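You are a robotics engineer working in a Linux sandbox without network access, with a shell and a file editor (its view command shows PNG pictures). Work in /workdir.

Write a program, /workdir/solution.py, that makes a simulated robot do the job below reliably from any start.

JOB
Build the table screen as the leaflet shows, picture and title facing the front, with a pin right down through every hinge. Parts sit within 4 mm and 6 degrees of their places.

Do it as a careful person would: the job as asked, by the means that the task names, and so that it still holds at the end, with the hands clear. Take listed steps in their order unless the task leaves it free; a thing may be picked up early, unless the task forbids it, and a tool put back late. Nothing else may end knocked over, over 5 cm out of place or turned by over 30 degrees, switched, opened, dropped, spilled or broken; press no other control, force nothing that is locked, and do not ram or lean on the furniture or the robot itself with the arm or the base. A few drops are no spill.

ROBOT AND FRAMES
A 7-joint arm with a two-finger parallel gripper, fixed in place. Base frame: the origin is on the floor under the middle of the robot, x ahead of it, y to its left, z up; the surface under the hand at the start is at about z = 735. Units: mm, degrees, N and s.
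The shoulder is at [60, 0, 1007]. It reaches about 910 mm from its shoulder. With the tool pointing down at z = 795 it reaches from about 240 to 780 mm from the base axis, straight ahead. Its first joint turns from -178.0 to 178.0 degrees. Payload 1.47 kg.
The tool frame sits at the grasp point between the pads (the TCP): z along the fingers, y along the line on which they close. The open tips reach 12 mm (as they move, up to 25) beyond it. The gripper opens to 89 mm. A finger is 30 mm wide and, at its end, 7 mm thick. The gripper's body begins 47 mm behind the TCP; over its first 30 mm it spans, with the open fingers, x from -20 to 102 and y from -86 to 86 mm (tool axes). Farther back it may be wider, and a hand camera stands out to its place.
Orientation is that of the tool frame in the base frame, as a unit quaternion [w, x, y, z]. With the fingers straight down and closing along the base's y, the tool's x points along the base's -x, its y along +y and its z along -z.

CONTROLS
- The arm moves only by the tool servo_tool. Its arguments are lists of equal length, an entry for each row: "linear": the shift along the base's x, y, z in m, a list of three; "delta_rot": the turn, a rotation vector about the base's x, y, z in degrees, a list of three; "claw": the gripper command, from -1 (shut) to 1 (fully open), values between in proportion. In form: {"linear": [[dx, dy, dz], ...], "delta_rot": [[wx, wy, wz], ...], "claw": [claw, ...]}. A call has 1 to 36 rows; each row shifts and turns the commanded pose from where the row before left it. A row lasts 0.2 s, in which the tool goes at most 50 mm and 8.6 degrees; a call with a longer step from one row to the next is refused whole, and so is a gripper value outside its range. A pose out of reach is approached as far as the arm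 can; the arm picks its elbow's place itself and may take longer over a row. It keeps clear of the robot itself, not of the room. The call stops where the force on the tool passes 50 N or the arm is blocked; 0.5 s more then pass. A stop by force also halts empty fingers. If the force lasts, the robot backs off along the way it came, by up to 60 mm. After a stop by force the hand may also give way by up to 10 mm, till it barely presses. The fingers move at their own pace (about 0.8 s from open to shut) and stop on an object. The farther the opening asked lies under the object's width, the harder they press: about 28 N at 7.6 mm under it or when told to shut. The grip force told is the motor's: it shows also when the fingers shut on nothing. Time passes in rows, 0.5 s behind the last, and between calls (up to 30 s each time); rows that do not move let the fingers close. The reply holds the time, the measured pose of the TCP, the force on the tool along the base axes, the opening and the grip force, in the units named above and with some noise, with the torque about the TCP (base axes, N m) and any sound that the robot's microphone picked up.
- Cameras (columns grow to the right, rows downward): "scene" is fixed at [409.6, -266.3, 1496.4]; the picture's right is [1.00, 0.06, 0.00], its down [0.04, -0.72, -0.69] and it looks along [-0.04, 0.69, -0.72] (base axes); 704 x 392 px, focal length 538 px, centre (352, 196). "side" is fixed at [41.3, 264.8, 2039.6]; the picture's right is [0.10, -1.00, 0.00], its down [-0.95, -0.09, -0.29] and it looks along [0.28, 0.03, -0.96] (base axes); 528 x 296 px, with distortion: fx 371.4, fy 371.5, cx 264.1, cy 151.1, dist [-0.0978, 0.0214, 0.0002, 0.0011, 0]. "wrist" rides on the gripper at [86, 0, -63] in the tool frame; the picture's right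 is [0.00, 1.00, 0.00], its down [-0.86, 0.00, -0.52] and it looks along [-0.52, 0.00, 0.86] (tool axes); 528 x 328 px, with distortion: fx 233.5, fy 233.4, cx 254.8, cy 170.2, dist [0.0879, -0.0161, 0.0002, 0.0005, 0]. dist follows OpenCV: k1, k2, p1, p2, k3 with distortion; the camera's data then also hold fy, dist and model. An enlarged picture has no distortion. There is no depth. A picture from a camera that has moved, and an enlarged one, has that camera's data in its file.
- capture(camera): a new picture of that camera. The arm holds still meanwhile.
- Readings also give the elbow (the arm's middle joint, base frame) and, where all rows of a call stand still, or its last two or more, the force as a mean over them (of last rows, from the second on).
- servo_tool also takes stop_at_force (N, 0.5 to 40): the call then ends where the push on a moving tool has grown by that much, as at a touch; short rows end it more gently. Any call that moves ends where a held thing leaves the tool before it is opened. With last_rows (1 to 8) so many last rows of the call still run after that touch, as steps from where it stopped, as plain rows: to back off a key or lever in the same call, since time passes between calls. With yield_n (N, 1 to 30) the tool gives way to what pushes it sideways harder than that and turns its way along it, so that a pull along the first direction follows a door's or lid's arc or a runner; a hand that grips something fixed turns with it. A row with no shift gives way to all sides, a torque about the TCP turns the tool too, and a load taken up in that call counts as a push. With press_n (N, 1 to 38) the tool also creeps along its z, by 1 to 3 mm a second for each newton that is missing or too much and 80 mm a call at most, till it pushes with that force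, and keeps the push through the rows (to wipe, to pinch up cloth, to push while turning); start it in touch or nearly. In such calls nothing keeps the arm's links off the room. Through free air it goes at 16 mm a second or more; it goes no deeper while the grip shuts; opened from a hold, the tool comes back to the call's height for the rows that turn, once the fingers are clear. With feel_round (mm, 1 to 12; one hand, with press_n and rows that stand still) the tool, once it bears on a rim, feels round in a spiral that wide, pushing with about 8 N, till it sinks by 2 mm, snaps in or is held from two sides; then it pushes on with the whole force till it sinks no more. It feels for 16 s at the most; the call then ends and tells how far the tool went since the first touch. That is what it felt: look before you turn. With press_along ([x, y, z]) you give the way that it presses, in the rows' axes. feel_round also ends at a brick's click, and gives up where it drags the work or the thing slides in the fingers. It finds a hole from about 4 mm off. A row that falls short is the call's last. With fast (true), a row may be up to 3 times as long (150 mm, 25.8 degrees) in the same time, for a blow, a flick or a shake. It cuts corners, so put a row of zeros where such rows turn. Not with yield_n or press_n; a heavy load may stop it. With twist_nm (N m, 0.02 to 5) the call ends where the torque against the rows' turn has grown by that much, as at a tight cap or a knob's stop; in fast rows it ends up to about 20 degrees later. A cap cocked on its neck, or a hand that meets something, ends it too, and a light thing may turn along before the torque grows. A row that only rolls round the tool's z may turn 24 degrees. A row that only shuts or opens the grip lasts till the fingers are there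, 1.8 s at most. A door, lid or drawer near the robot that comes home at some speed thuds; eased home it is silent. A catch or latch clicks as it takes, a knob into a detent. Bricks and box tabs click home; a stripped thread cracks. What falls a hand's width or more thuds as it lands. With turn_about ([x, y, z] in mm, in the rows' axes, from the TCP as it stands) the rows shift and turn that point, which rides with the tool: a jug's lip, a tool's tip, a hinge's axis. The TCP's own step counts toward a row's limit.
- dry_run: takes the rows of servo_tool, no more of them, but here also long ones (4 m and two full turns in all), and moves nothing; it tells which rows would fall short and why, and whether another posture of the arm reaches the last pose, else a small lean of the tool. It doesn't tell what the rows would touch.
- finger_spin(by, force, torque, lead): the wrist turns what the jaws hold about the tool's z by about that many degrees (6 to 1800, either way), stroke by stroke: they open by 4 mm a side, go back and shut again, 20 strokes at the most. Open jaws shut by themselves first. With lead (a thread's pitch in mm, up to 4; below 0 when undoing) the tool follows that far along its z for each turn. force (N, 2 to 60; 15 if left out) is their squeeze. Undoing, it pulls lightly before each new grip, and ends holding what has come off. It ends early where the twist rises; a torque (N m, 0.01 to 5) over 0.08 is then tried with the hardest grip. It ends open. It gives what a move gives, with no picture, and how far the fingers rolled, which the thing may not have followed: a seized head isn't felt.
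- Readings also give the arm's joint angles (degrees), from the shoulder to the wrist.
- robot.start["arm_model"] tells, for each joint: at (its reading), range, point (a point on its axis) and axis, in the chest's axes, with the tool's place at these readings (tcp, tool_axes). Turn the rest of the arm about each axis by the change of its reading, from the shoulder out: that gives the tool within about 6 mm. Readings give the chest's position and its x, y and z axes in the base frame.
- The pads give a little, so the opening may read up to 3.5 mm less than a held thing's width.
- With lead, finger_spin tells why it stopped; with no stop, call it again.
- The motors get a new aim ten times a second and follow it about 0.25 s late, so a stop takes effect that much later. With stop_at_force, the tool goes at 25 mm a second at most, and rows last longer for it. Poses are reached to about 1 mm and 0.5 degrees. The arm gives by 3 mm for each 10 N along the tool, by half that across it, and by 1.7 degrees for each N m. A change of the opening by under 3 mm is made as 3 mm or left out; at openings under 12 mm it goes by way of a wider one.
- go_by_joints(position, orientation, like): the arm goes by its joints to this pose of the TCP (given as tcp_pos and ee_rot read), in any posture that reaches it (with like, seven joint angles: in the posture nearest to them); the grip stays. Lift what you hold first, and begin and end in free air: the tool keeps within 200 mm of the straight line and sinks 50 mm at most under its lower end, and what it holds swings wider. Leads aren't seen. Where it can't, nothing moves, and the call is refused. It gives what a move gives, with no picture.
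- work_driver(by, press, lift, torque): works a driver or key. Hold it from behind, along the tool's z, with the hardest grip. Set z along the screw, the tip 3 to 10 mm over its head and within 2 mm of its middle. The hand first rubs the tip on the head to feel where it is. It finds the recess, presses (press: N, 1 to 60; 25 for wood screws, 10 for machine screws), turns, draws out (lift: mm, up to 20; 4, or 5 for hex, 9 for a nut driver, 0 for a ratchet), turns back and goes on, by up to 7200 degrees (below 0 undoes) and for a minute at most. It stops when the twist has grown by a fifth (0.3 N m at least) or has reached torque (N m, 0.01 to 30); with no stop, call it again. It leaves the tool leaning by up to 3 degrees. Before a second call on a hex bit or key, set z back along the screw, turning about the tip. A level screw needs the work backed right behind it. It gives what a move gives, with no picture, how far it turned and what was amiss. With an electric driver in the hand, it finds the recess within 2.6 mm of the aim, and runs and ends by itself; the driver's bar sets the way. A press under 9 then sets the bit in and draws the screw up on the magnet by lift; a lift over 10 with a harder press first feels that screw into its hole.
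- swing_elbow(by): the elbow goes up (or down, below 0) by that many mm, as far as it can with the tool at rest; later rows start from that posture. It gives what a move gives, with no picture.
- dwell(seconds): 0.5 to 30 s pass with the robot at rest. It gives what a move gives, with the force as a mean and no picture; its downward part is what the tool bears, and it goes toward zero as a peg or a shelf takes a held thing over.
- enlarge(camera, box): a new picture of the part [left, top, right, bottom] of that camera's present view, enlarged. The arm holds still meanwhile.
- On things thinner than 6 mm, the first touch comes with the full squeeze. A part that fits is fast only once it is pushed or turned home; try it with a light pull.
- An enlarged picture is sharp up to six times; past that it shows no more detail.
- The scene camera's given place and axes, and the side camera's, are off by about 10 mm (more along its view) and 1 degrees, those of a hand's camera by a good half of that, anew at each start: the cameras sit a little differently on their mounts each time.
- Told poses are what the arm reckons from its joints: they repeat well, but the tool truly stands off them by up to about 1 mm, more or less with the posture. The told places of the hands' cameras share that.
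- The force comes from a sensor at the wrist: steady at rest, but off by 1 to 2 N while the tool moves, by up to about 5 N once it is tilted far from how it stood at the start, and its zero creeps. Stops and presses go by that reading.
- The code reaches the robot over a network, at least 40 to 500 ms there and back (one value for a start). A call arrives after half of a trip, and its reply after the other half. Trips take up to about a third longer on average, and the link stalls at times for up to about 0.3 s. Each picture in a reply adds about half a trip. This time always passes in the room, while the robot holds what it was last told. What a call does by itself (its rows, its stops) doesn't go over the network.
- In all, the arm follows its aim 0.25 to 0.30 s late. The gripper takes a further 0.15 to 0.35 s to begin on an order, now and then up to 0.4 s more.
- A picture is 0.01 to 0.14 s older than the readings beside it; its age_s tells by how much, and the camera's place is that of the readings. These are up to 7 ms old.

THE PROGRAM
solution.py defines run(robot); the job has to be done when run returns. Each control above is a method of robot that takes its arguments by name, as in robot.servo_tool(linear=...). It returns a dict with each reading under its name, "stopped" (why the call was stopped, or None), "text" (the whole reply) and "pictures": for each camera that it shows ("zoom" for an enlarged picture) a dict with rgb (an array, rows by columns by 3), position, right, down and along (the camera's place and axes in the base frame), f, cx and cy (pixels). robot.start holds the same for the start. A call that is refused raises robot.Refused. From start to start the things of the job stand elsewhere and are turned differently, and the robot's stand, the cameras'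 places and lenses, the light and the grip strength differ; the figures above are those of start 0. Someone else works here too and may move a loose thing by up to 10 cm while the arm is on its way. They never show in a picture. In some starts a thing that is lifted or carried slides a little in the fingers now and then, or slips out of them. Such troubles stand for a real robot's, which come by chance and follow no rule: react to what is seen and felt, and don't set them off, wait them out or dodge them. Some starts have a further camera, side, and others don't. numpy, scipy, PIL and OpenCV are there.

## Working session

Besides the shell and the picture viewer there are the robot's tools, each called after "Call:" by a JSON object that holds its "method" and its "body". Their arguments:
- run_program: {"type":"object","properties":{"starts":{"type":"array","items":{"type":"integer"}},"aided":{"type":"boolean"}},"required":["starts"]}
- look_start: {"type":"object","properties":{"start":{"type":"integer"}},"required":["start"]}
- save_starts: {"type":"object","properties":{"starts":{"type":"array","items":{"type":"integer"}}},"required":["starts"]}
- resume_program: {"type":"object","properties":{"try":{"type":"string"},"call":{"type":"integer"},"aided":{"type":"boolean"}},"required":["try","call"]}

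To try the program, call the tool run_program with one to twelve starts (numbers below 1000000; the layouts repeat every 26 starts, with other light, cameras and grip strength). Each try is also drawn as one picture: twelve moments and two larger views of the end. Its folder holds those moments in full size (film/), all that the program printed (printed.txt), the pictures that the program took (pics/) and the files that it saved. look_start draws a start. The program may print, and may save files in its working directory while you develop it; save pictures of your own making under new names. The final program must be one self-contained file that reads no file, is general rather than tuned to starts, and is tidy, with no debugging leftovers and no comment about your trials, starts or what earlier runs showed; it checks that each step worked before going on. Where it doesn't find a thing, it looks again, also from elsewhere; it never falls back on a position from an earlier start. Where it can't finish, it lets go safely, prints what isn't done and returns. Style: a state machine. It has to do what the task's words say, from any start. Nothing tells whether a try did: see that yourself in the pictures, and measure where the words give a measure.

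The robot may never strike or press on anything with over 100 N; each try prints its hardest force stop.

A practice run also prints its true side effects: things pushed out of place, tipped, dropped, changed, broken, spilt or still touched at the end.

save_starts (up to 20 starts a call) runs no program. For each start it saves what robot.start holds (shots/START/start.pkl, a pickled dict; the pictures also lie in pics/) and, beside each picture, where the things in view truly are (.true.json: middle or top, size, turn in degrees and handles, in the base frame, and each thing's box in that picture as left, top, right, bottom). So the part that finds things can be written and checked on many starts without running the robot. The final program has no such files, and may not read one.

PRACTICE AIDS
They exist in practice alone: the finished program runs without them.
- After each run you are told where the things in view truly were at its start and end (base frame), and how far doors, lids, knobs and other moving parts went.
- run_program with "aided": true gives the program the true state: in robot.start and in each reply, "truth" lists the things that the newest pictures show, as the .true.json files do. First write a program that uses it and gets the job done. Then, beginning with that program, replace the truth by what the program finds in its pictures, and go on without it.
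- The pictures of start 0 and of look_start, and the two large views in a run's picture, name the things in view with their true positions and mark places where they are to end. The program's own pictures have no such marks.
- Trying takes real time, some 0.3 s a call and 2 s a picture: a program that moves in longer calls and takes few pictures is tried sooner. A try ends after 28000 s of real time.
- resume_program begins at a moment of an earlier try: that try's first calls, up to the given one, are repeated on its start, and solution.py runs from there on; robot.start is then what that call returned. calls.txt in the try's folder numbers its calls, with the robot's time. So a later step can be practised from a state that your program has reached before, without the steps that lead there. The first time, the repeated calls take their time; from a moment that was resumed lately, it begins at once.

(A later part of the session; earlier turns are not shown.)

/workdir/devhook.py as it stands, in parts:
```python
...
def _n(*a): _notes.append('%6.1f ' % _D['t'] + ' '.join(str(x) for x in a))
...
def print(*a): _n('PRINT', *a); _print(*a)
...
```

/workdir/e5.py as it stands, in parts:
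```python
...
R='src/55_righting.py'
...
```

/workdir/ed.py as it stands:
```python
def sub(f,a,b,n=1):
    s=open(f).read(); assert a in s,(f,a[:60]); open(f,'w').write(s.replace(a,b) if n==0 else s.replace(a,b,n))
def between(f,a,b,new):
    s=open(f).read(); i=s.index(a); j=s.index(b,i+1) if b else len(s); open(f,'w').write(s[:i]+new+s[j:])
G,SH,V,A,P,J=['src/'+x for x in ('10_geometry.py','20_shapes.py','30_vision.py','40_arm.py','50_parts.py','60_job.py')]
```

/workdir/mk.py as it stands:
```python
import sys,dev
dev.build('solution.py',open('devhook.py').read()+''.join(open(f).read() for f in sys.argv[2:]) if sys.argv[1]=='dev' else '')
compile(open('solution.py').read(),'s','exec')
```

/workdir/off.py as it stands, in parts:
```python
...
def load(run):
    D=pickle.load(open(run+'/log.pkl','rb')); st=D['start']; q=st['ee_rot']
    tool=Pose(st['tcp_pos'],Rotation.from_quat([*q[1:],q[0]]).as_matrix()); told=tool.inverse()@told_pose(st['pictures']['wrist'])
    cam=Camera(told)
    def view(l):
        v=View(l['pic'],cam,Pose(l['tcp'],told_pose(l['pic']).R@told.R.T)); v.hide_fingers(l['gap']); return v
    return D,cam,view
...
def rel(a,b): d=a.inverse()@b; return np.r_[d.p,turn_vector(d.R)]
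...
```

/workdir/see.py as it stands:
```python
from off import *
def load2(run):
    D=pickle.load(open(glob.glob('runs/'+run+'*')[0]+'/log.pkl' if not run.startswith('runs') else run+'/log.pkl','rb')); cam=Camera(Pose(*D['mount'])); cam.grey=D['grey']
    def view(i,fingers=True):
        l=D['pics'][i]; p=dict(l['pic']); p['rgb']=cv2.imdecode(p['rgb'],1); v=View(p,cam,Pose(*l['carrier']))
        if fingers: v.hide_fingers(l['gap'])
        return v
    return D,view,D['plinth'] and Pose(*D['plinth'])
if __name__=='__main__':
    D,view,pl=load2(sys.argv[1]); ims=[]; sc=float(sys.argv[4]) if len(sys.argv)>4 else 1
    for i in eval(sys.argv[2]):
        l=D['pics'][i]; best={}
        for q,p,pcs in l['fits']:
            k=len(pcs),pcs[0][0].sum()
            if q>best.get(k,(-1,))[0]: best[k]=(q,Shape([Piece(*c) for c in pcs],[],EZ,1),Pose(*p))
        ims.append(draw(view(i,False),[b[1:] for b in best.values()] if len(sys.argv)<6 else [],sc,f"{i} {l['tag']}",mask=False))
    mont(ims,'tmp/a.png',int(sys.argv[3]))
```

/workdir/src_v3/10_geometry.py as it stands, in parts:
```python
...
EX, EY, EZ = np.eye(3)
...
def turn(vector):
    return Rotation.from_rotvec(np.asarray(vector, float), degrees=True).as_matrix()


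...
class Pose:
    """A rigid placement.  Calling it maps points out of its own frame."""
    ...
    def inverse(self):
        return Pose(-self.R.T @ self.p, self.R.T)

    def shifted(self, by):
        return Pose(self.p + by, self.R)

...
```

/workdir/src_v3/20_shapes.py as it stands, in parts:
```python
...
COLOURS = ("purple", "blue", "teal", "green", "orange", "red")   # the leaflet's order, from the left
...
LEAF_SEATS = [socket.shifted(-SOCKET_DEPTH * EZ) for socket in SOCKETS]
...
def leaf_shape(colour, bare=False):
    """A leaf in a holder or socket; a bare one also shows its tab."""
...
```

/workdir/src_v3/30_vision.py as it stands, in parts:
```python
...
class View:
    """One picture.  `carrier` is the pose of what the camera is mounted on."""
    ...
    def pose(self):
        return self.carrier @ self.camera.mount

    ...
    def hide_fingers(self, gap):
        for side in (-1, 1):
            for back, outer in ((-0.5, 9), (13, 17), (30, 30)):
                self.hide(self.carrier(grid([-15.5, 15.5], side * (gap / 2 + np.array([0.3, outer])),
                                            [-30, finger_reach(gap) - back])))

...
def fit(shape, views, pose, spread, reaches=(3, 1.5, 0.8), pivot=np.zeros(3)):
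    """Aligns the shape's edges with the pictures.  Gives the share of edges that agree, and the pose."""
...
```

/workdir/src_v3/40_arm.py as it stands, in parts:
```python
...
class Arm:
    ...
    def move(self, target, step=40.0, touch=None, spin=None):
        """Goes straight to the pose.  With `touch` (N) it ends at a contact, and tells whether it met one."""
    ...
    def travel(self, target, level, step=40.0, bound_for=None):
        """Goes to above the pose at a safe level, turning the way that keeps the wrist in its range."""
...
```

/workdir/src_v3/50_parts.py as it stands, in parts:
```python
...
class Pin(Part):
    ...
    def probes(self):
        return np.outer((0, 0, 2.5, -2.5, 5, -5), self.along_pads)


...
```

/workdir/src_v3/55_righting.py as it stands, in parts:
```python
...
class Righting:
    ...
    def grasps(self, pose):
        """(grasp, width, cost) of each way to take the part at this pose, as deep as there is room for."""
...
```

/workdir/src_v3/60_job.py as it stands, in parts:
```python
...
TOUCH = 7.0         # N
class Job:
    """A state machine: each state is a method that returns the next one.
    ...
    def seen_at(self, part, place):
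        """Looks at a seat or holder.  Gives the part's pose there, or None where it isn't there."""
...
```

```bash
cd /workdir && cat > t_134.py <<'EOF'
from see import *
import json
np.set_printoptions(precision=1,suppress=True)
D,view,pl=load2('runs/040_start134')
l=[l for l in D['pics'] if 'seen_at teal' in l['tag']][0]
told=lambda p: Pose(p['position'],np.array([p['right'],p['down'],p['along']]).T)
mount=Pose(*l['carrier']).inverse()@told(l['pic']); cam=view(0).camera
for n in (123,221,288):
    p=json.load(open(f'runs/039_start134/pics/{n}_zoom.json')); p['rgb']=cv2.imread(f'runs/039_start134/pics/{n}_zoom.png')[...,::-1].copy()
    v=View(p,cam,told(p)@mount.inverse()); v.hide_fingers(60)
    for k in (2,1,3)[:2+(n>200)]:
        sh=leaf_shape(COLOURS[k]); seat=pl@LEAF_SEATS[k]
        print(n,COLOURS[k],[('%.2f'%q,rel(seat,P)) for q,P in (fit(sh,[v],seat@Pose(R=turn(a*EX)),(1,1,1,3,.5,1)) for a in (0,-4.5,4.5,-2,2))][:5:1 if k==2 else 5])
EOF
python3 t_134.py 2>&1 | sed 's/array//g' | cut -c1-300; grep "seen.*leaf\|STRAI" runs/040_start134/notes.txt | cut -c1-140
```

```text
123 teal [('0.80', ([ 0.3, -0.6, -0.1, -0.1,  0. ,  0.3])), ('0.63', ([ 0.6, -1.1,  1.3, -0.4,  0.1,  0. ])), ('0.35', ([ 0.6,  1.2,  0.7,  6.3, -0.4, -0.9])), ('0.79', ([ 0.3, -0.6, -0.1, -0.1,  0. ,  0.3])), ('0.80', ([ 0.3, -0.7,  0. , -0.1,  0.1,  0.3]))]
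123 blue [('0.73', ([ 0.1,  0. , -0.9,  0. , -0.3, -0.2]))]
221 teal [('0.58', ([ 0.4, -0.7,  0. ,  0.6,  0.5,  0.4])), ('0.31', ([-0.3, -2.3, -0.9, -6.6,  0.3, -0.5])), ('0.41', ([ 0.7,  0.5, -0.5,  3.3,  0.7, -0.1])), ('0.60', ([ 0.4, -0.7, -0. ,  0.6,  0.5,  0.3])), ('0.59', ([ 0.4, -0.7, -0.1,  0.6,  0.4,  0.4]))]
221 blue [('0.69', ([ 0.6, -0.5, -0.2, -1. , -0.2,  1.1]))]
221 green [('0.70', ([-0.4,  0.1, -0.8,  0.6,  0.1,  0.5]))]
288 teal [('0.66', ([ 0.4, -0.5, -0.2, -0.1,  0.1, -0.1])), ('0.27', ([-0.6, -2.4,  0.6, -6.2, -0. ,  0.4])), ('0.32', ([ 0.8,  1.4,  0.5,  6.4, -0.5, -1.3])), ('0.64', ([ 0.4, -0.5, -0.2, -0.1,  0.1, -0.1])), ('0.66', ([ 0.4, -0.5, -0.3, -0.1,  0.1, -0.1]))]
288 blue [('0.75', ([-0.2, -0.2, -1.1, -0. , -0.2,  0.5]))]
288 green [('0.71', ([-0.1,  0. , -1. ,  0.1,  0.1,  0.9]))]
 115.6    seen purple leaf #17 [0.78 0.78 0.29] 0.7 [ 0.8 -0.4 -0.1 -0.  -0.1  0.3] TRUE [0.  0.4 0.3] tilt 0
 157.2    seen blue leaf #20 [0.84 0.42 0.25] 1.1 [ 0.4 -0.3  0.6  0.2  0.4  0.2] TRUE [ 0.   0.8 -0.4] tilt 0
 201.4    seen teal leaf #23 [0.79 0.26 0.34] 0.6 [ 0.5 -0.3 -0.1 -0.1  0.1 -0.1] TRUE [-0.5  0.3  0.3] tilt 0
 243.3    seen green leaf #26 [0.83 0.75 0.28] 0.8 [0.1 0.1 0.5 0.3 0.4 0.1] TRUE [-0.3  0.  -0.3] tilt 0
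 285.0    seen orange leaf #29 [0.79 0.40 0.40] 0.5 [ 0.4  0.3 -0.   0.2  0.  -0.5] TRUE [-0.1  0.   0.2] tilt 0
 324.6    seen red leaf #32 [0.82 0.46 0.30] 0.9 [ 0.1 -0.1  0.7  0.1  0.4  0.3] TRUE [ 0.1  0.5 -0.6] tilt 0
 327.8    seen purple leaf #33 [0.65 0.29 0.28] 0.7 [ 0.6 -0.3  0.1  0.   0.  -0. ] TRUE [0.1 0.4 0.1] tilt 0
 330.9    seen blue leaf #34 [0.69 0.25 0.18] 1.3 [ 0.8 -0.4  0.5  0.1  0.2 -0. ] TRUE [-0.1  0.8 -0.3] tilt 0
 380.0    seen teal leaf #39 [0.65 0.29 0.38] 0.8 [ 0.4 -0.5  0.2 -0.   0.2 -0.7] TRUE [-0.5  0.5  0. ] tilt 0
```

```bash
cd /workdir && cat > e18.py <<'EOF'
from ed import *
sub(P,"""        return np.outer((0, 0, 2.5, -2.5, 5, -5), self.along_pads)
""","""        \"\"\"Held a little to the front or back, its shaft draws the upper knuckle into line with the lower one.\"\"\"
        return [(0, 0), (0, 1.5), (0, -1.5), (0, 0), *np.outer((2.5, -2.5, 5, -5), self.along_pads)]
""")
EOF
python3 e18.py; cat > x_lean.py <<'EOF'

_al = Job.align_hinge
def align_hinge(self):
    r = _al(self); j = self.part.index
    if j and self.part.tries == 1:
        arm, leaf = self.arm, self.leaves[j]
        sign = 1 if (j // 2 + round(self.plinth.p[0] / 35)) % 2 else -1
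        t = self.plinth @ leaf.seat @ leaf.grasps[0]; side = (self.plinth @ leaf.seat).R[:, 1] * sign
        arm.opening = 34; arm.travel(t.shifted(45 * EZ), self.free_level); arm.move(t.shifted(12 * EZ), 3, TOUCH)
        met = arm.move(t.shifted(12 * EZ + 19.5 * side), 1, 3); _n('PUSHED', leaf.name, sign, met, (arm.pose.p - t.p) @ side)
        arm.move(t.shifted(12 * EZ), 1); arm.move(t.shifted(45 * EZ), 12)
        for k in (j, j + 1): self.seen_at(self.leaves[k], self.plinth @ self.leaves[k].seat)
    return r
Job.align_hinge = align_hinge
_ch = Job.choose
def choose(self):
    return self.withdraw if self.parts[10].placed else _ch(self)
Job.choose = choose
EOF
python3 mk.py dev x_lean.py
```

```text
(no output)
```

Call:
{"method": "run_program", "body": {"starts": [0,5], "aided": true}}

```text
start 0: the program ran to its end; ended at 672 s after 314 calls; force stops 0; side effects: none; picture: runs/041_start0/film.png
truly, at the start (base frame, mm): purple screen leaf middle [563.0, 130.0, 803.0], turned -45.0 degrees; blue screen leaf middle [210.0, 603.0, 803.0], turned -45.0 degrees; teal screen leaf middle [680.0, 133.0, 803.0], turned -45.0 degrees; green screen leaf middle [334.0, 607.0, 803.0], turned -45.0 degrees; orange screen leaf middle [206.0, 486.0, 803.0], turned -45.0 degrees; red screen leaf middle [677.0, 263.0, 803.0], turned -45.0 degrees; hinge pin middle [268.0, 392.0, 797.0], turned -45.0 degrees; hinge pin middle [295.0, 366.0, 797.0], turned -45.0 degrees; hinge pin middle [322.0, 339.0, 797.0], turned -45.0 degrees; hinge pin middle [349.0, 312.0, 797.0], turned -45.0 degrees; hinge pin middle [375.0, 285.0, 797.0], turned -45.0 degrees; title plate middle [461.0, 211.0, 759.0], turned -45.0 degrees; screen board middle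 [450.0, 377.0, 782.0], turned -45.0 degrees; slate plinth middle [489.0, 416.0, 762.0], turned -45.0 degrees; screen leaflet middle [665.0, 590.0, 868.0], turned -50.0 degrees
truly, at the end (base frame, mm): purple screen leaf middle [410.0, 510.0, 821.0], turned -70.0 degrees; blue screen leaf middle [444.0, 478.0, 821.0], turned -20.0 degrees; teal screen leaf middle [480.0, 442.0, 821.0], turned -71.0 degrees; green screen leaf middle [516.0, 406.0, 821.0], turned -20.0 degrees; orange screen leaf middle [552.0, 370.0, 821.0], turned -71.0 degrees; red screen leaf middle [584.0, 336.0, 821.0], turned -19.0 degrees; hinge pin middle [418.0, 487.0, 845.0], turned -44.0 degrees; hinge pin middle [562.0, 344.0, 845.0], turned -45.0 degrees; hinge pin middle [471.0, 469.0, 845.0], turned -45.0 degrees; hinge pin middle [543.0, 397.0, 845.0], turned -45.0 degrees; hinge pin middle [489.0, 415.0, 845.0], turned -49.0 degrees; title plate middle [461.0, 211.0, 759.0], turned -45.0 degrees; slate plinth middle [489.0, 416.0, 762.0], turned -45.0 degrees; screen leaflet middle [665.0, 590.0, 868.0], turned -50.0 degrees; screen board middle [450.0, 377.0, 782.0], turned -45.0 degrees
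Not done: title plate

start 5: the program ran to its end; ended at 726 s after 333 calls; force stops 0; side effects: none; picture: runs/041_start5/film.png
truly, at the start (base frame, mm): purple screen leaf middle [599.0, 165.0, 803.0], turned -45.0 degrees; blue screen leaf middle [245.0, 639.0, 803.0], turned -45.0 degrees; teal screen leaf middle [716.0, 168.0, 803.0], turned -45.0 degrees; green screen leaf middle [369.0, 642.0, 803.0], turned -45.0 degrees; orange screen leaf middle [242.0, 522.0, 803.0], turned -45.0 degrees; red screen leaf middle [712.0, 299.0, 803.0], turned -45.0 degrees; hinge pin middle [303.0, 428.0, 797.0], turned -45.0 degrees; hinge pin middle [330.0, 401.0, 797.0], turned -45.0 degrees; hinge pin middle [357.0, 374.0, 797.0], turned -45.0 degrees; hinge pin middle [384.0, 347.0, 797.0], turned -45.0 degrees; hinge pin middle [411.0, 320.0, 797.0], turned -45.0 degrees; title plate middle [496.0, 246.0, 759.0], turned -45.0 degrees; screen board middle [486.0, 412.0, 782.0], turned -45.0 degrees; slate plinth middle [525.0, 451.0, 762.0], turned -45.0 degrees
truly, at the end (base frame, mm): purple screen leaf middle [445.0, 545.0, 821.0], turned -70.0 degrees; blue screen leaf middle [479.0, 513.0, 821.0], turned -20.0 degrees; teal screen leaf middle [515.0, 478.0, 821.0], turned -70.0 degrees; green screen leaf middle [551.0, 442.0, 821.0], turned -19.0 degrees; orange screen leaf middle [587.0, 406.0, 821.0], turned -69.0 degrees; red screen leaf middle [619.0, 372.0, 821.0], turned -20.0 degrees; hinge pin middle [453.0, 523.0, 845.0], turned -49.0 degrees; hinge pin middle [578.0, 432.0, 845.0], turned -43.0 degrees; hinge pin middle [597.0, 379.0, 845.0], turned -44.0 degrees; hinge pin middle [506.0, 504.0, 845.0], turned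 -43.0 degrees; hinge pin middle [525.0, 452.0, 845.0], turned -46.0 degrees; title plate middle [496.0, 246.0, 759.0], turned -45.0 degrees; slate plinth middle [525.0, 451.0, 762.0], turned -45.0 degrees; screen board middle [486.0, 412.0, 782.0], turned -45.0 degrees; screen leaflet middle [673.0, 640.0, 868.0], turned -42.0 degrees
Not done: title plate
```

```bash
cd /workdir && for s in 0 5; do sed -n '/PUSHED/,$p' runs/041_start$s/notes.txt | grep -v examine | sed 's/#[0-9]* \[\([0-9.]*\)[^]]*\]/\1/' | cut -c1-120; done
```

```text
 386.4 PUSHED blue leaf -1 False 18.73171196403881
 398.2    seen blue leaf 0.57 0.2 [-0.2 -0.2  0.  -0.   0.4  0.2] TRUE [-0.3  0.5  0.2] tilt 0
 401.4    seen teal leaf 0.60 0.4 [ 0.  -0.3 -0.4 -0.1  0.   0.4] TRUE [-0.2  0.3  0.6] tilt 0
 423.1    measure 1.00 slid [-0.7  0.1 -1.3  0.2 -0.   0.1] seat [ 0.3 -0.2 -0.2] TRUE [ 0.4 -0.5  0.6] tilt 0
 444.1    seen pin 2 0.71 1.0 [ 0.8 -0.3 -0.4 -0.  -0.   0. ] TRUE [-1.   0.   0.6] tilt 0
 449.9    seen green leaf 0.69 0.6 [-0.9 -0.4 -0.5 -0.1  0.6  0.7] TRUE [0.5 0.5 0.7] tilt 0
 460.4 PUSHED teal leaf 1 False 18.691437570216753
 472.8    seen teal leaf 0.48 1.3 [ 0.7 -1.   0.6 -0.1 -0.2  0.5] TRUE [-0.7  1.1 -0.4] tilt 0
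 475.8    seen green leaf 0.72 0.5 [-0.7 -0.  -0.5 -0.   0.5 -0.1] TRUE [0.4 0.2 0.7] tilt 0
 495.9    measure 0.95 slid [-0.4  0.2 -1.   0.2 -0.1 -0. ] seat [ 0.3  0.4 -0.2] TRUE [-0.3 -0.2  1.1] tilt 0
 516.9    seen pin 3 0.71 0.8 [ 0.8  0.1 -0.2 -0.  -0.  -0. ] TRUE [-0.8  0.6  0.4] tilt 0
 524.5    seen orange leaf 0.68 0.3 [ 0.  -0.4 -0.1 -0.1 -0.1 -1.1] TRUE [-0.2 -0.3  0.4] tilt 0
 537.6 PUSHED green leaf 1 False 17.674625877261843
 549.4    seen green leaf 0.53 0.7 [ 0.1 -0.4  0.5 -0.5  0.4  0.9] TRUE [-0.6  1.1 -0.2] tilt 1
 552.5    seen orange leaf 0.63 0.6 [ 0.3 -0.5 -0.3 -0.  -0.  -0.3] TRUE [-0.5 -0.1  0.5] tilt 0
 574.2    measure 0.95 slid [-0.7  0.1 -1.1  0.1 -0.1  0.1] seat [ 0.3 -0.1 -0.2] TRUE [ 0.1 -0.4  0.6] tilt 0
 595.2    seen pin 4 0.71 0.8 [ 0.5 -0.5 -0.2 -0.   0.  -0. ] TRUE [-0.4  0.3  0.4] tilt 0
 601.0    seen red leaf 0.90 0.8 [ 0.3 -0.2  0.5  0.1  0.3 -0.1] TRUE [ 0.   1.  -0.3] tilt 0
 611.5 PUSHED orange leaf -1 False 18.291001945471884
 623.9    seen orange leaf 0.54 0.6 [ 0.5  0.  -0.1  0.4 -0.1 -1. ] TRUE [-0.3  0.8  0.4] tilt 0
 626.9    seen red leaf 0.90 0.6 [ 0.2 -0.1  0.3  0.1  0.3  0. ] TRUE [ 0.1  0.8 -0.1] tilt 0
 649.1    measure 0.79 slid [-0.8  0.1 -0.6  0.2 -0.2  0. ] seat [1.2 0.1 0.6] TRUE [ 0.2 -0.5  0.7] tilt 0
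 670.5    seen pin 5 0.60 1.0 [ 1.   0.1 -0.1 -0.  -0.   0. ] TRUE [-0.7  0.7  0.4] tilt 0
 672.2 PRINT Not done: title plate
 405.6 PUSHED blue leaf 1 False 19.105665699526785
 418.0    seen blue leaf 0.57 0.5 [-0.6 -0.4  0.4 -0.3  0.3  0.2] TRUE [-0.4 -0.5 -0. ] tilt 0
 421.1    seen teal leaf 0.68 0.6 [ 0.6 -0.7  0.2 -0.2 -0.2  0.2] TRUE [-0.2 -0.3  0.2] tilt 0
 446.0    measure 0.85 slid [ 0.3 -0.7 -0.2  0.1 -0.2 -0. ] seat [ 0.2 -0.3  0.5] TRUE [-1.4  0.2  0.7] tilt 0
 469.7    seen pin 2 0.72 0.7 [ 0.1  0.5  0.5 -0.  -0.   0. ] TRUE [-0.3 -0.5 -0.1] tilt 0
 475.6    seen green leaf 0.71 1.6 [-2.  -0.  -0.6 -0.1  0.5  0.3] TRUE [0.8 0.2 1.1] tilt 0
 486.2 PUSHED teal leaf -1 False 18.406710099067933
 498.0    seen teal leaf 0.51 1.3 [ 0.3 -0.2  0.9  0.7 -0.2  0.1] TRUE [ 0.   0.1 -0.4] tilt 1
 501.2    seen green leaf 0.69 0.9 [-1.  -0.  -0.2  0.   0.2  0.3] TRUE [0.1 0.3 0.7] tilt 0
 521.7    measure 0.95 slid [-0.  -0.1 -1.  -0.1 -0.1 -0. ] seat [-0.2  0.2 -0.4] TRUE [-0.  -0.1  0.3] tilt 0
 542.6    seen pin 3 0.70 1.0 [-0.3  0.8  0.3 -0.  -0.   0. ] TRUE [-0.5 -0.4  0.1] tilt 0
 550.3    seen orange leaf 0.72 0.9 [ 0.5 -0.4  0.6  0.1  0.  -0.5] TRUE [-1.   0.2 -0.1] tilt 0
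 563.2 PUSHED green leaf -1 False 17.973988672224113
 575.1    seen green leaf 0.58 1.9 [-1.5  0.2 -0.2  0.4 -0.3 -0.3] TRUE [1.2 0.4 0.6] tilt 0
 578.2    seen orange leaf 0.71 1.0 [ 0.7 -0.5  0.5  0.  -0.1 -0.4] TRUE [-1.1  0.3 -0.1] tilt 0
 603.7    measure 0.83 slid [ 0.3 -0.8 -0.1  0.  -0.2 -0.1] seat [0.2 0.2 0.6] TRUE [-0.7  0.4  0.3] tilt 0
 627.8    seen pin 4 0.74 0.4 [ 0.1  0.2  0.3 -0.  -0.  -0. ] TRUE [-0.  -0.1  0.1] tilt 0
 633.7    seen red leaf 0.90 2.7 [-0.1 -0.3  0.8  2.1  0.2  0.4] TRUE [-0.7  0.8 -0.4] tilt 2
 645.7    STRAIGHTENED red leaf
 649.6    seen red leaf 0.94 0.8 [ 0.2 -0.1  0.7  0.1  0.1  0.4] TRUE [-0.6  0.9 -0.3] tilt 0
 660.1 PUSHED orange leaf 1 False 19.16651831764597
 672.5    seen orange leaf 0.57 1.0 [ 0.7 -0.5  0.7 -0.2 -0.  -0.4] TRUE [-1.1 -0.  -0.3] tilt 0
 678.2 UNTWIST [30.7, -11.4, 5.4, 112.9, 1.1, 78.6, 89.0]
 681.2    seen red leaf 0.96 0.7 [0.3 0.2 0.5 0.1 0.1 0. ] TRUE [-0.8  0.5 -0.1] tilt 0
 703.1    measure 0.87 slid [-0.5 -0.1 -0.8 -0.1 -0.2  0. ] seat [0.3 0.3 0.8] TRUE [-0.3  0.2  0.9] tilt 0
 724.1    seen pin 5 0.54 0.6 [ 0.6  0.1 -0.  -0.  -0.   0. ] TRUE [-0.3 -0.4  0.5] tilt 0
 726.0 PRINT Not done: title plate
```

```bash
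cd /workdir && sed -i 's/arm, leaf = self.arm, self.leaves\[j\]/arm, leaf = self.arm, self.leaves[j + 1]/; s/if j and self.part.tries == 1/if self.part.tries == 1/; s/for k in (j, j + 1)/for k in (j + 1,)/; s/19.5 \* side/20.5 * side/' x_lean.py && python3 mk.py dev x_lean.py
```

```text
(no output)
```

Call:
{"method": "run_program", "body": {"starts": [0,5], "aided": true}}

```text
start 0: the program ran to its end; ended at 777 s after 361 calls; force stops 0; side effects: none; picture: runs/042_start0/film.png
truly, at the start (base frame, mm): purple screen leaf middle [563.0, 130.0, 803.0], turned -45.0 degrees; blue screen leaf middle [210.0, 603.0, 803.0], turned -45.0 degrees; teal screen leaf middle [680.0, 133.0, 803.0], turned -45.0 degrees; green screen leaf middle [334.0, 607.0, 803.0], turned -45.0 degrees; orange screen leaf middle [206.0, 486.0, 803.0], turned -45.0 degrees; red screen leaf middle [677.0, 263.0, 803.0], turned -45.0 degrees; hinge pin middle [268.0, 392.0, 797.0], turned -45.0 degrees; hinge pin middle [295.0, 366.0, 797.0], turned -45.0 degrees; hinge pin middle [322.0, 339.0, 797.0], turned -45.0 degrees; hinge pin middle [349.0, 312.0, 797.0], turned -45.0 degrees; hinge pin middle [375.0, 285.0, 797.0], turned -45.0 degrees; title plate middle [461.0, 211.0, 759.0], turned -45.0 degrees; screen board middle [450.0, 377.0, 782.0], turned -45.0 degrees; slate plinth middle [489.0, 416.0, 762.0], turned -45.0 degrees; screen leaflet middle [665.0, 590.0, 868.0], turned -50.0 degrees
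truly, at the end (base frame, mm): purple screen leaf middle [410.0, 510.0, 821.0], turned -70.0 degrees; blue screen leaf middle [444.0, 478.0, 821.0], turned -19.0 degrees; teal screen leaf middle [480.0, 442.0, 821.0], turned -71.0 degrees; green screen leaf middle [516.0, 406.0, 821.0], turned -20.0 degrees; orange screen leaf middle [552.0, 370.0, 821.0], turned -70.0 degrees; red screen leaf middle [583.0, 336.0, 821.0], turned -20.0 degrees; hinge pin middle [418.0, 487.0, 845.0], turned -46.0 degrees; hinge pin middle [562.0, 344.0, 845.0], turned -45.0 degrees; hinge pin middle [542.0, 396.0, 845.0], turned -45.0 degrees; hinge pin middle [489.0, 415.0, 845.0], turned -45.0 degrees; hinge pin middle [471.0, 469.0, 845.0], turned -43.0 degrees; title plate middle [461.0, 211.0, 759.0], turned -45.0 degrees; slate plinth middle [489.0, 416.0, 762.0], turned -45.0 degrees; screen leaflet middle [665.0, 590.0, 868.0], turned -50.0 degrees; screen board middle [450.0, 377.0, 782.0], turned -45.0 degrees
insert: the seat of the pin 5 is not where it was
Not done: title plate

start 5: the program ran to its end; ended at 724 s after 324 calls; force stops 0; side effects: none; picture: runs/042_start5/film.png
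truly, at the start (base frame, mm): purple screen leaf middle [599.0, 165.0, 803.0], turned -45.0 degrees; blue screen leaf middle [245.0, 639.0, 803.0], turned -45.0 degrees; teal screen leaf middle [716.0, 168.0, 803.0], turned -45.0 degrees; green screen leaf middle [369.0, 642.0, 803.0], turned -45.0 degrees; orange screen leaf middle [242.0, 522.0, 803.0], turned -45.0 degrees; red screen leaf middle [712.0, 299.0, 803.0], turned -45.0 degrees; hinge pin middle [303.0, 428.0, 797.0], turned -45.0 degrees; hinge pin middle [330.0, 401.0, 797.0], turned -45.0 degrees; hinge pin middle [357.0, 374.0, 797.0], turned -45.0 degrees; hinge pin middle [384.0, 347.0, 797.0], turned -45.0 degrees; hinge pin middle [411.0, 320.0, 797.0], turned -45.0 degrees; title plate middle [496.0, 246.0, 759.0], turned -45.0 degrees; screen board middle [486.0, 412.0, 782.0], turned -45.0 degrees; slate plinth middle [525.0, 451.0, 762.0], turned -45.0 degrees
truly, at the end (base frame, mm): purple screen leaf middle [445.0, 545.0, 821.0], turned -70.0 degrees; blue screen leaf middle [479.0, 513.0, 821.0], turned -20.0 degrees; teal screen leaf middle [515.0, 478.0, 821.0], turned -71.0 degrees; green screen leaf middle [551.0, 442.0, 821.0], turned -19.0 degrees; orange screen leaf middle [587.0, 406.0, 821.0], turned -69.0 degrees; red screen leaf middle [619.0, 372.0, 821.0], turned -21.0 degrees; hinge pin middle [453.0, 523.0, 845.0], turned -43.0 degrees; hinge pin middle [597.0, 380.0, 845.0], turned -44.0 degrees; hinge pin middle [577.0, 432.0, 845.0], turned -43.0 degrees; hinge pin middle [524.0, 451.0, 845.0], turned -46.0 degrees; hinge pin middle [506.0, 504.0, 845.0], turned -54.0 degrees; title plate middle [496.0, 246.0, 759.0], turned -45.0 degrees; slate plinth middle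 [525.0, 451.0, 762.0], turned -45.0 degrees; screen board middle [486.0, 412.0, 782.0], turned -45.0 degrees; screen leaflet middle [673.0, 640.0, 868.0], turned -42.0 degrees
Not done: title plate
```

```bash
cd /workdir && for s in 0 5; do sed -n '/PUSHED/,$p' runs/042_start$s/notes.txt | grep -v examine | sed 's/#[0-9]* \[[^]]* \([0-9.]*\)\]/\1/; s/slid \[[^]]*\]//; s/TRUE \[[^]]*\]//' | cut -c1-100 | tr -s ' '; done
```

```text
 353.2 PUSHED blue leaf -1 False 19.426775533462962
 365.8 seen blue leaf 0.19 0.4 [-0.7 -0.1 -0.3 -0.2 0.4 0.4] tilt 0
 386.1 measure 0.90 seat [ 0.3 0.6 -0.2] tilt 0
 407.1 seen pin 1 0.09 0.6 [ 0.6 0. -0. -0. 0. -0. ] tilt 0
 414.7 seen teal leaf 0.40 0.4 [ 0.3 -0.4 -0.4 -0.2 -0.2 -0. ] tilt 0
 426.0 PUSHED teal leaf -1 False 20.16688699792888
 438.2 seen teal leaf 0.34 0.5 [-0.3 -0.2 -0.3 -0.3 -0.1 -0.2] tilt 0
 460.2 measure 0.89 seat [-0.2 0.7 -0.4] tilt 0
 481.2 seen pin 2 0.12 0.8 [ 0.4 0.7 0.1 -0. -0. -0. ] tilt 0
 487.1 seen green leaf 0.33 0.7 [-1. 0. -0.2 0. 0.4 0.5] tilt 0
 498.6 PUSHED green leaf 1 False 19.49917018874902
 511.1 seen green leaf 0.28 0.8 [-1. -0.3 -0.2 -0. 0.3 0.1] tilt 0
 531.5 measure 0.91 seat [ 0.1 -0.5 -0. ] tilt 0
 553.0 seen pin 3 0.13 0.7 [ 0.2 -0.6 -0.2 -0. -0. -0. ] tilt 0
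 560.7 seen orange leaf 0.43 0.6 [ 0.8 -0.2 -0. -0. -0.2 -0.4] tilt 0
 571.9 PUSHED orange leaf 1 False 20.11660611467932
 584.5 seen orange leaf 0.49 0.9 [ 0.5 -0.7 0.4 -0. -0.1 -0.3] tilt 0
 606.7 measure 0.90 seat [ 0.3 -0.2 -0.1] tilt 0
 627.6 seen pin 4 0.03 0.4 [ 0.3 0.1 -0.3 -0. -0. -0. ] tilt 0
 633.5 seen red leaf 0.29 0.8 [ 0.1 -0.4 0.6 0. 0.2 -0.5] tilt 0
 644.8 PUSHED red leaf -1 False 19.6719551964815
 657.4 seen red leaf 0.89 4.6 [0.1 0.1 0.7 4.3 0.2 0.1] tilt 4
 679.8 PRINT insert: the seat of the pin 5 is not where it was
 685.0 UNTWIST [29.0, -11.7, 4.9, 113.2, 0.9, 78.4, 81.0]
 687.6 SIGHT 0.21 None
 694.2 BARE 0.59 tilt 0
 704.8 touch at [-203.4 -172.7 -48.9] aim [0.3 0.1 2.2]
 713.1 UNTWIST [51.8, -11.7, 4.7, 113.2, 1.0, 78.4, 89.3]
 713.1 SETDOWN pin 5 [-102.1 -172.6 52. ] 0
 716.5 seen red leaf 0.90 4.5 [0.1 0.1 0.6 4.3 0.2 0.1] tilt 4
 728.4 STRAIGHTENED red leaf
 732.2 seen red leaf 0.28 0.8 [ 0.1 -0.1 0.7 0.1 0.1 0.2] tilt 0
 754.1 measure 0.81 seat [0.4 0.2 0.8] tilt 1
 775.1 seen pin 5 0.09 0.8 [ 0.7 -0.1 -0.4 0. -0. -0. ] tilt 0
 776.8 PRINT Not done: title plate
 346.6 PUSHED blue leaf 1 False 19.860654557459455
 358.7 seen blue leaf 0.32 0.9 [-0.6 -0.7 0.4 -0.1 0.1 -0. ] tilt 0
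 379.6 measure 0.94 seat [ 0.1 -0.3 0.2] tilt 0
 400.6 seen pin 1 0.07 0.5 [ 0.4 0.3 0.2 -0. -0. -0. ] tilt 0
 408.5 seen teal leaf 0.35 0.5 [ 0.3 -0.6 0.3 -0.3 -0.1 -0.6] tilt 0
 420.0 PUSHED teal leaf 1 False 19.697720501952787
 432.1 seen teal leaf 0.39 0.6 [ 0.1 -0.8 0.2 -0.2 -0.1 -0. ] tilt 0
 457.6 measure 0.75 seat [-0.3 0.3 0.3] tilt 0
 481.4 seen pin 2 0.18 1.0 [-0.8 0.3 0.6 0. -0. 0. ] tilt 0
 487.3 seen green leaf 0.25 1.0 [-1.2 0. -0.7 -0.1 0.4 -0.2] tilt 0
 498.6 PUSHED green leaf -1 False 20.53436608621889
 510.7 seen green leaf 0.25 1.1 [-1.7 -0.1 -0.5 -0.1 0.7 0.1] tilt 0
 531.5 measure 0.92 seat [-0.2 0.2 -0.5] tilt 0
 552.8 seen pin 3 0.05 0.8 [ 0.2 0.7 0.3 -0. -0. 0. ] tilt 0
 560.6 seen orange leaf 0.47 0.4 [ 0.1 -0.4 -0.2 -0.1 -0.2 -0.3] tilt 0
 571.9 PUSHED orange leaf -1 False 19.40834705527752
 584.5 seen orange leaf 0.41 0.4 [-0.1 0.3 -0.2 -0. -0.1 -0.6] tilt 0
 610.2 measure 0.71 seat [ 0.3 0.4 -0.2] tilt 1
 634.2 seen pin 4 0.09 1.2 [-0.2 1.1 -0. -0. -0. 0. ] tilt 0
 640.1 seen red leaf 0.91 3.7 [ 0. -0.2 0.7 3.2 0.1 0.1] tilt 3
 652.3 STRAIGHTENED red leaf
 655.7 seen red leaf 0.30 0.9 [ 0.2 -0.2 0.8 0.1 0.1 0.1] tilt 0
 667.0 PUSHED red leaf 1 False 19.59227604943039
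 679.1 seen red leaf 0.30 1.2 [-0.1 -0.9 0.7 0.1 0.2 0.3] tilt 0
 701.5 measure 0.90 seat [ 0.3 -0.5 0.8] tilt 0
 722.4 seen pin 5 0.07 0.5 [ 0.4 0.3 0. -0. -0. 0. ] tilt 0
 724.3 PRINT Not done: title plate
```

```bash
cd /workdir && python3 mk.py final && cp solution.py final_v4.py && rm -rf src_v4 && cp -r src src_v4 && wc solution.py && awk 'length>120' solution.py | wc -l && diff final_v3.py solution.py; grep -n -i -E "debug|truth|inject|x_lean|open\(|pickle|imwrite|start [0-9]|trial" solution.py | head
```

```text
 1501  8653 71495 solution.py
0
779c779,780
<         return np.outer((0, 0, 2.5, -2.5, 5, -5), self.along_pads)
---
>         """Held a little to the front or back, its shaft draws the upper knuckle into line with the lower one."""
>         return [(0, 0), (0, 1.5), (0, -1.5), (0, 0), *np.outer((2.5, -2.5, 5, -5), self.along_pads)]
```

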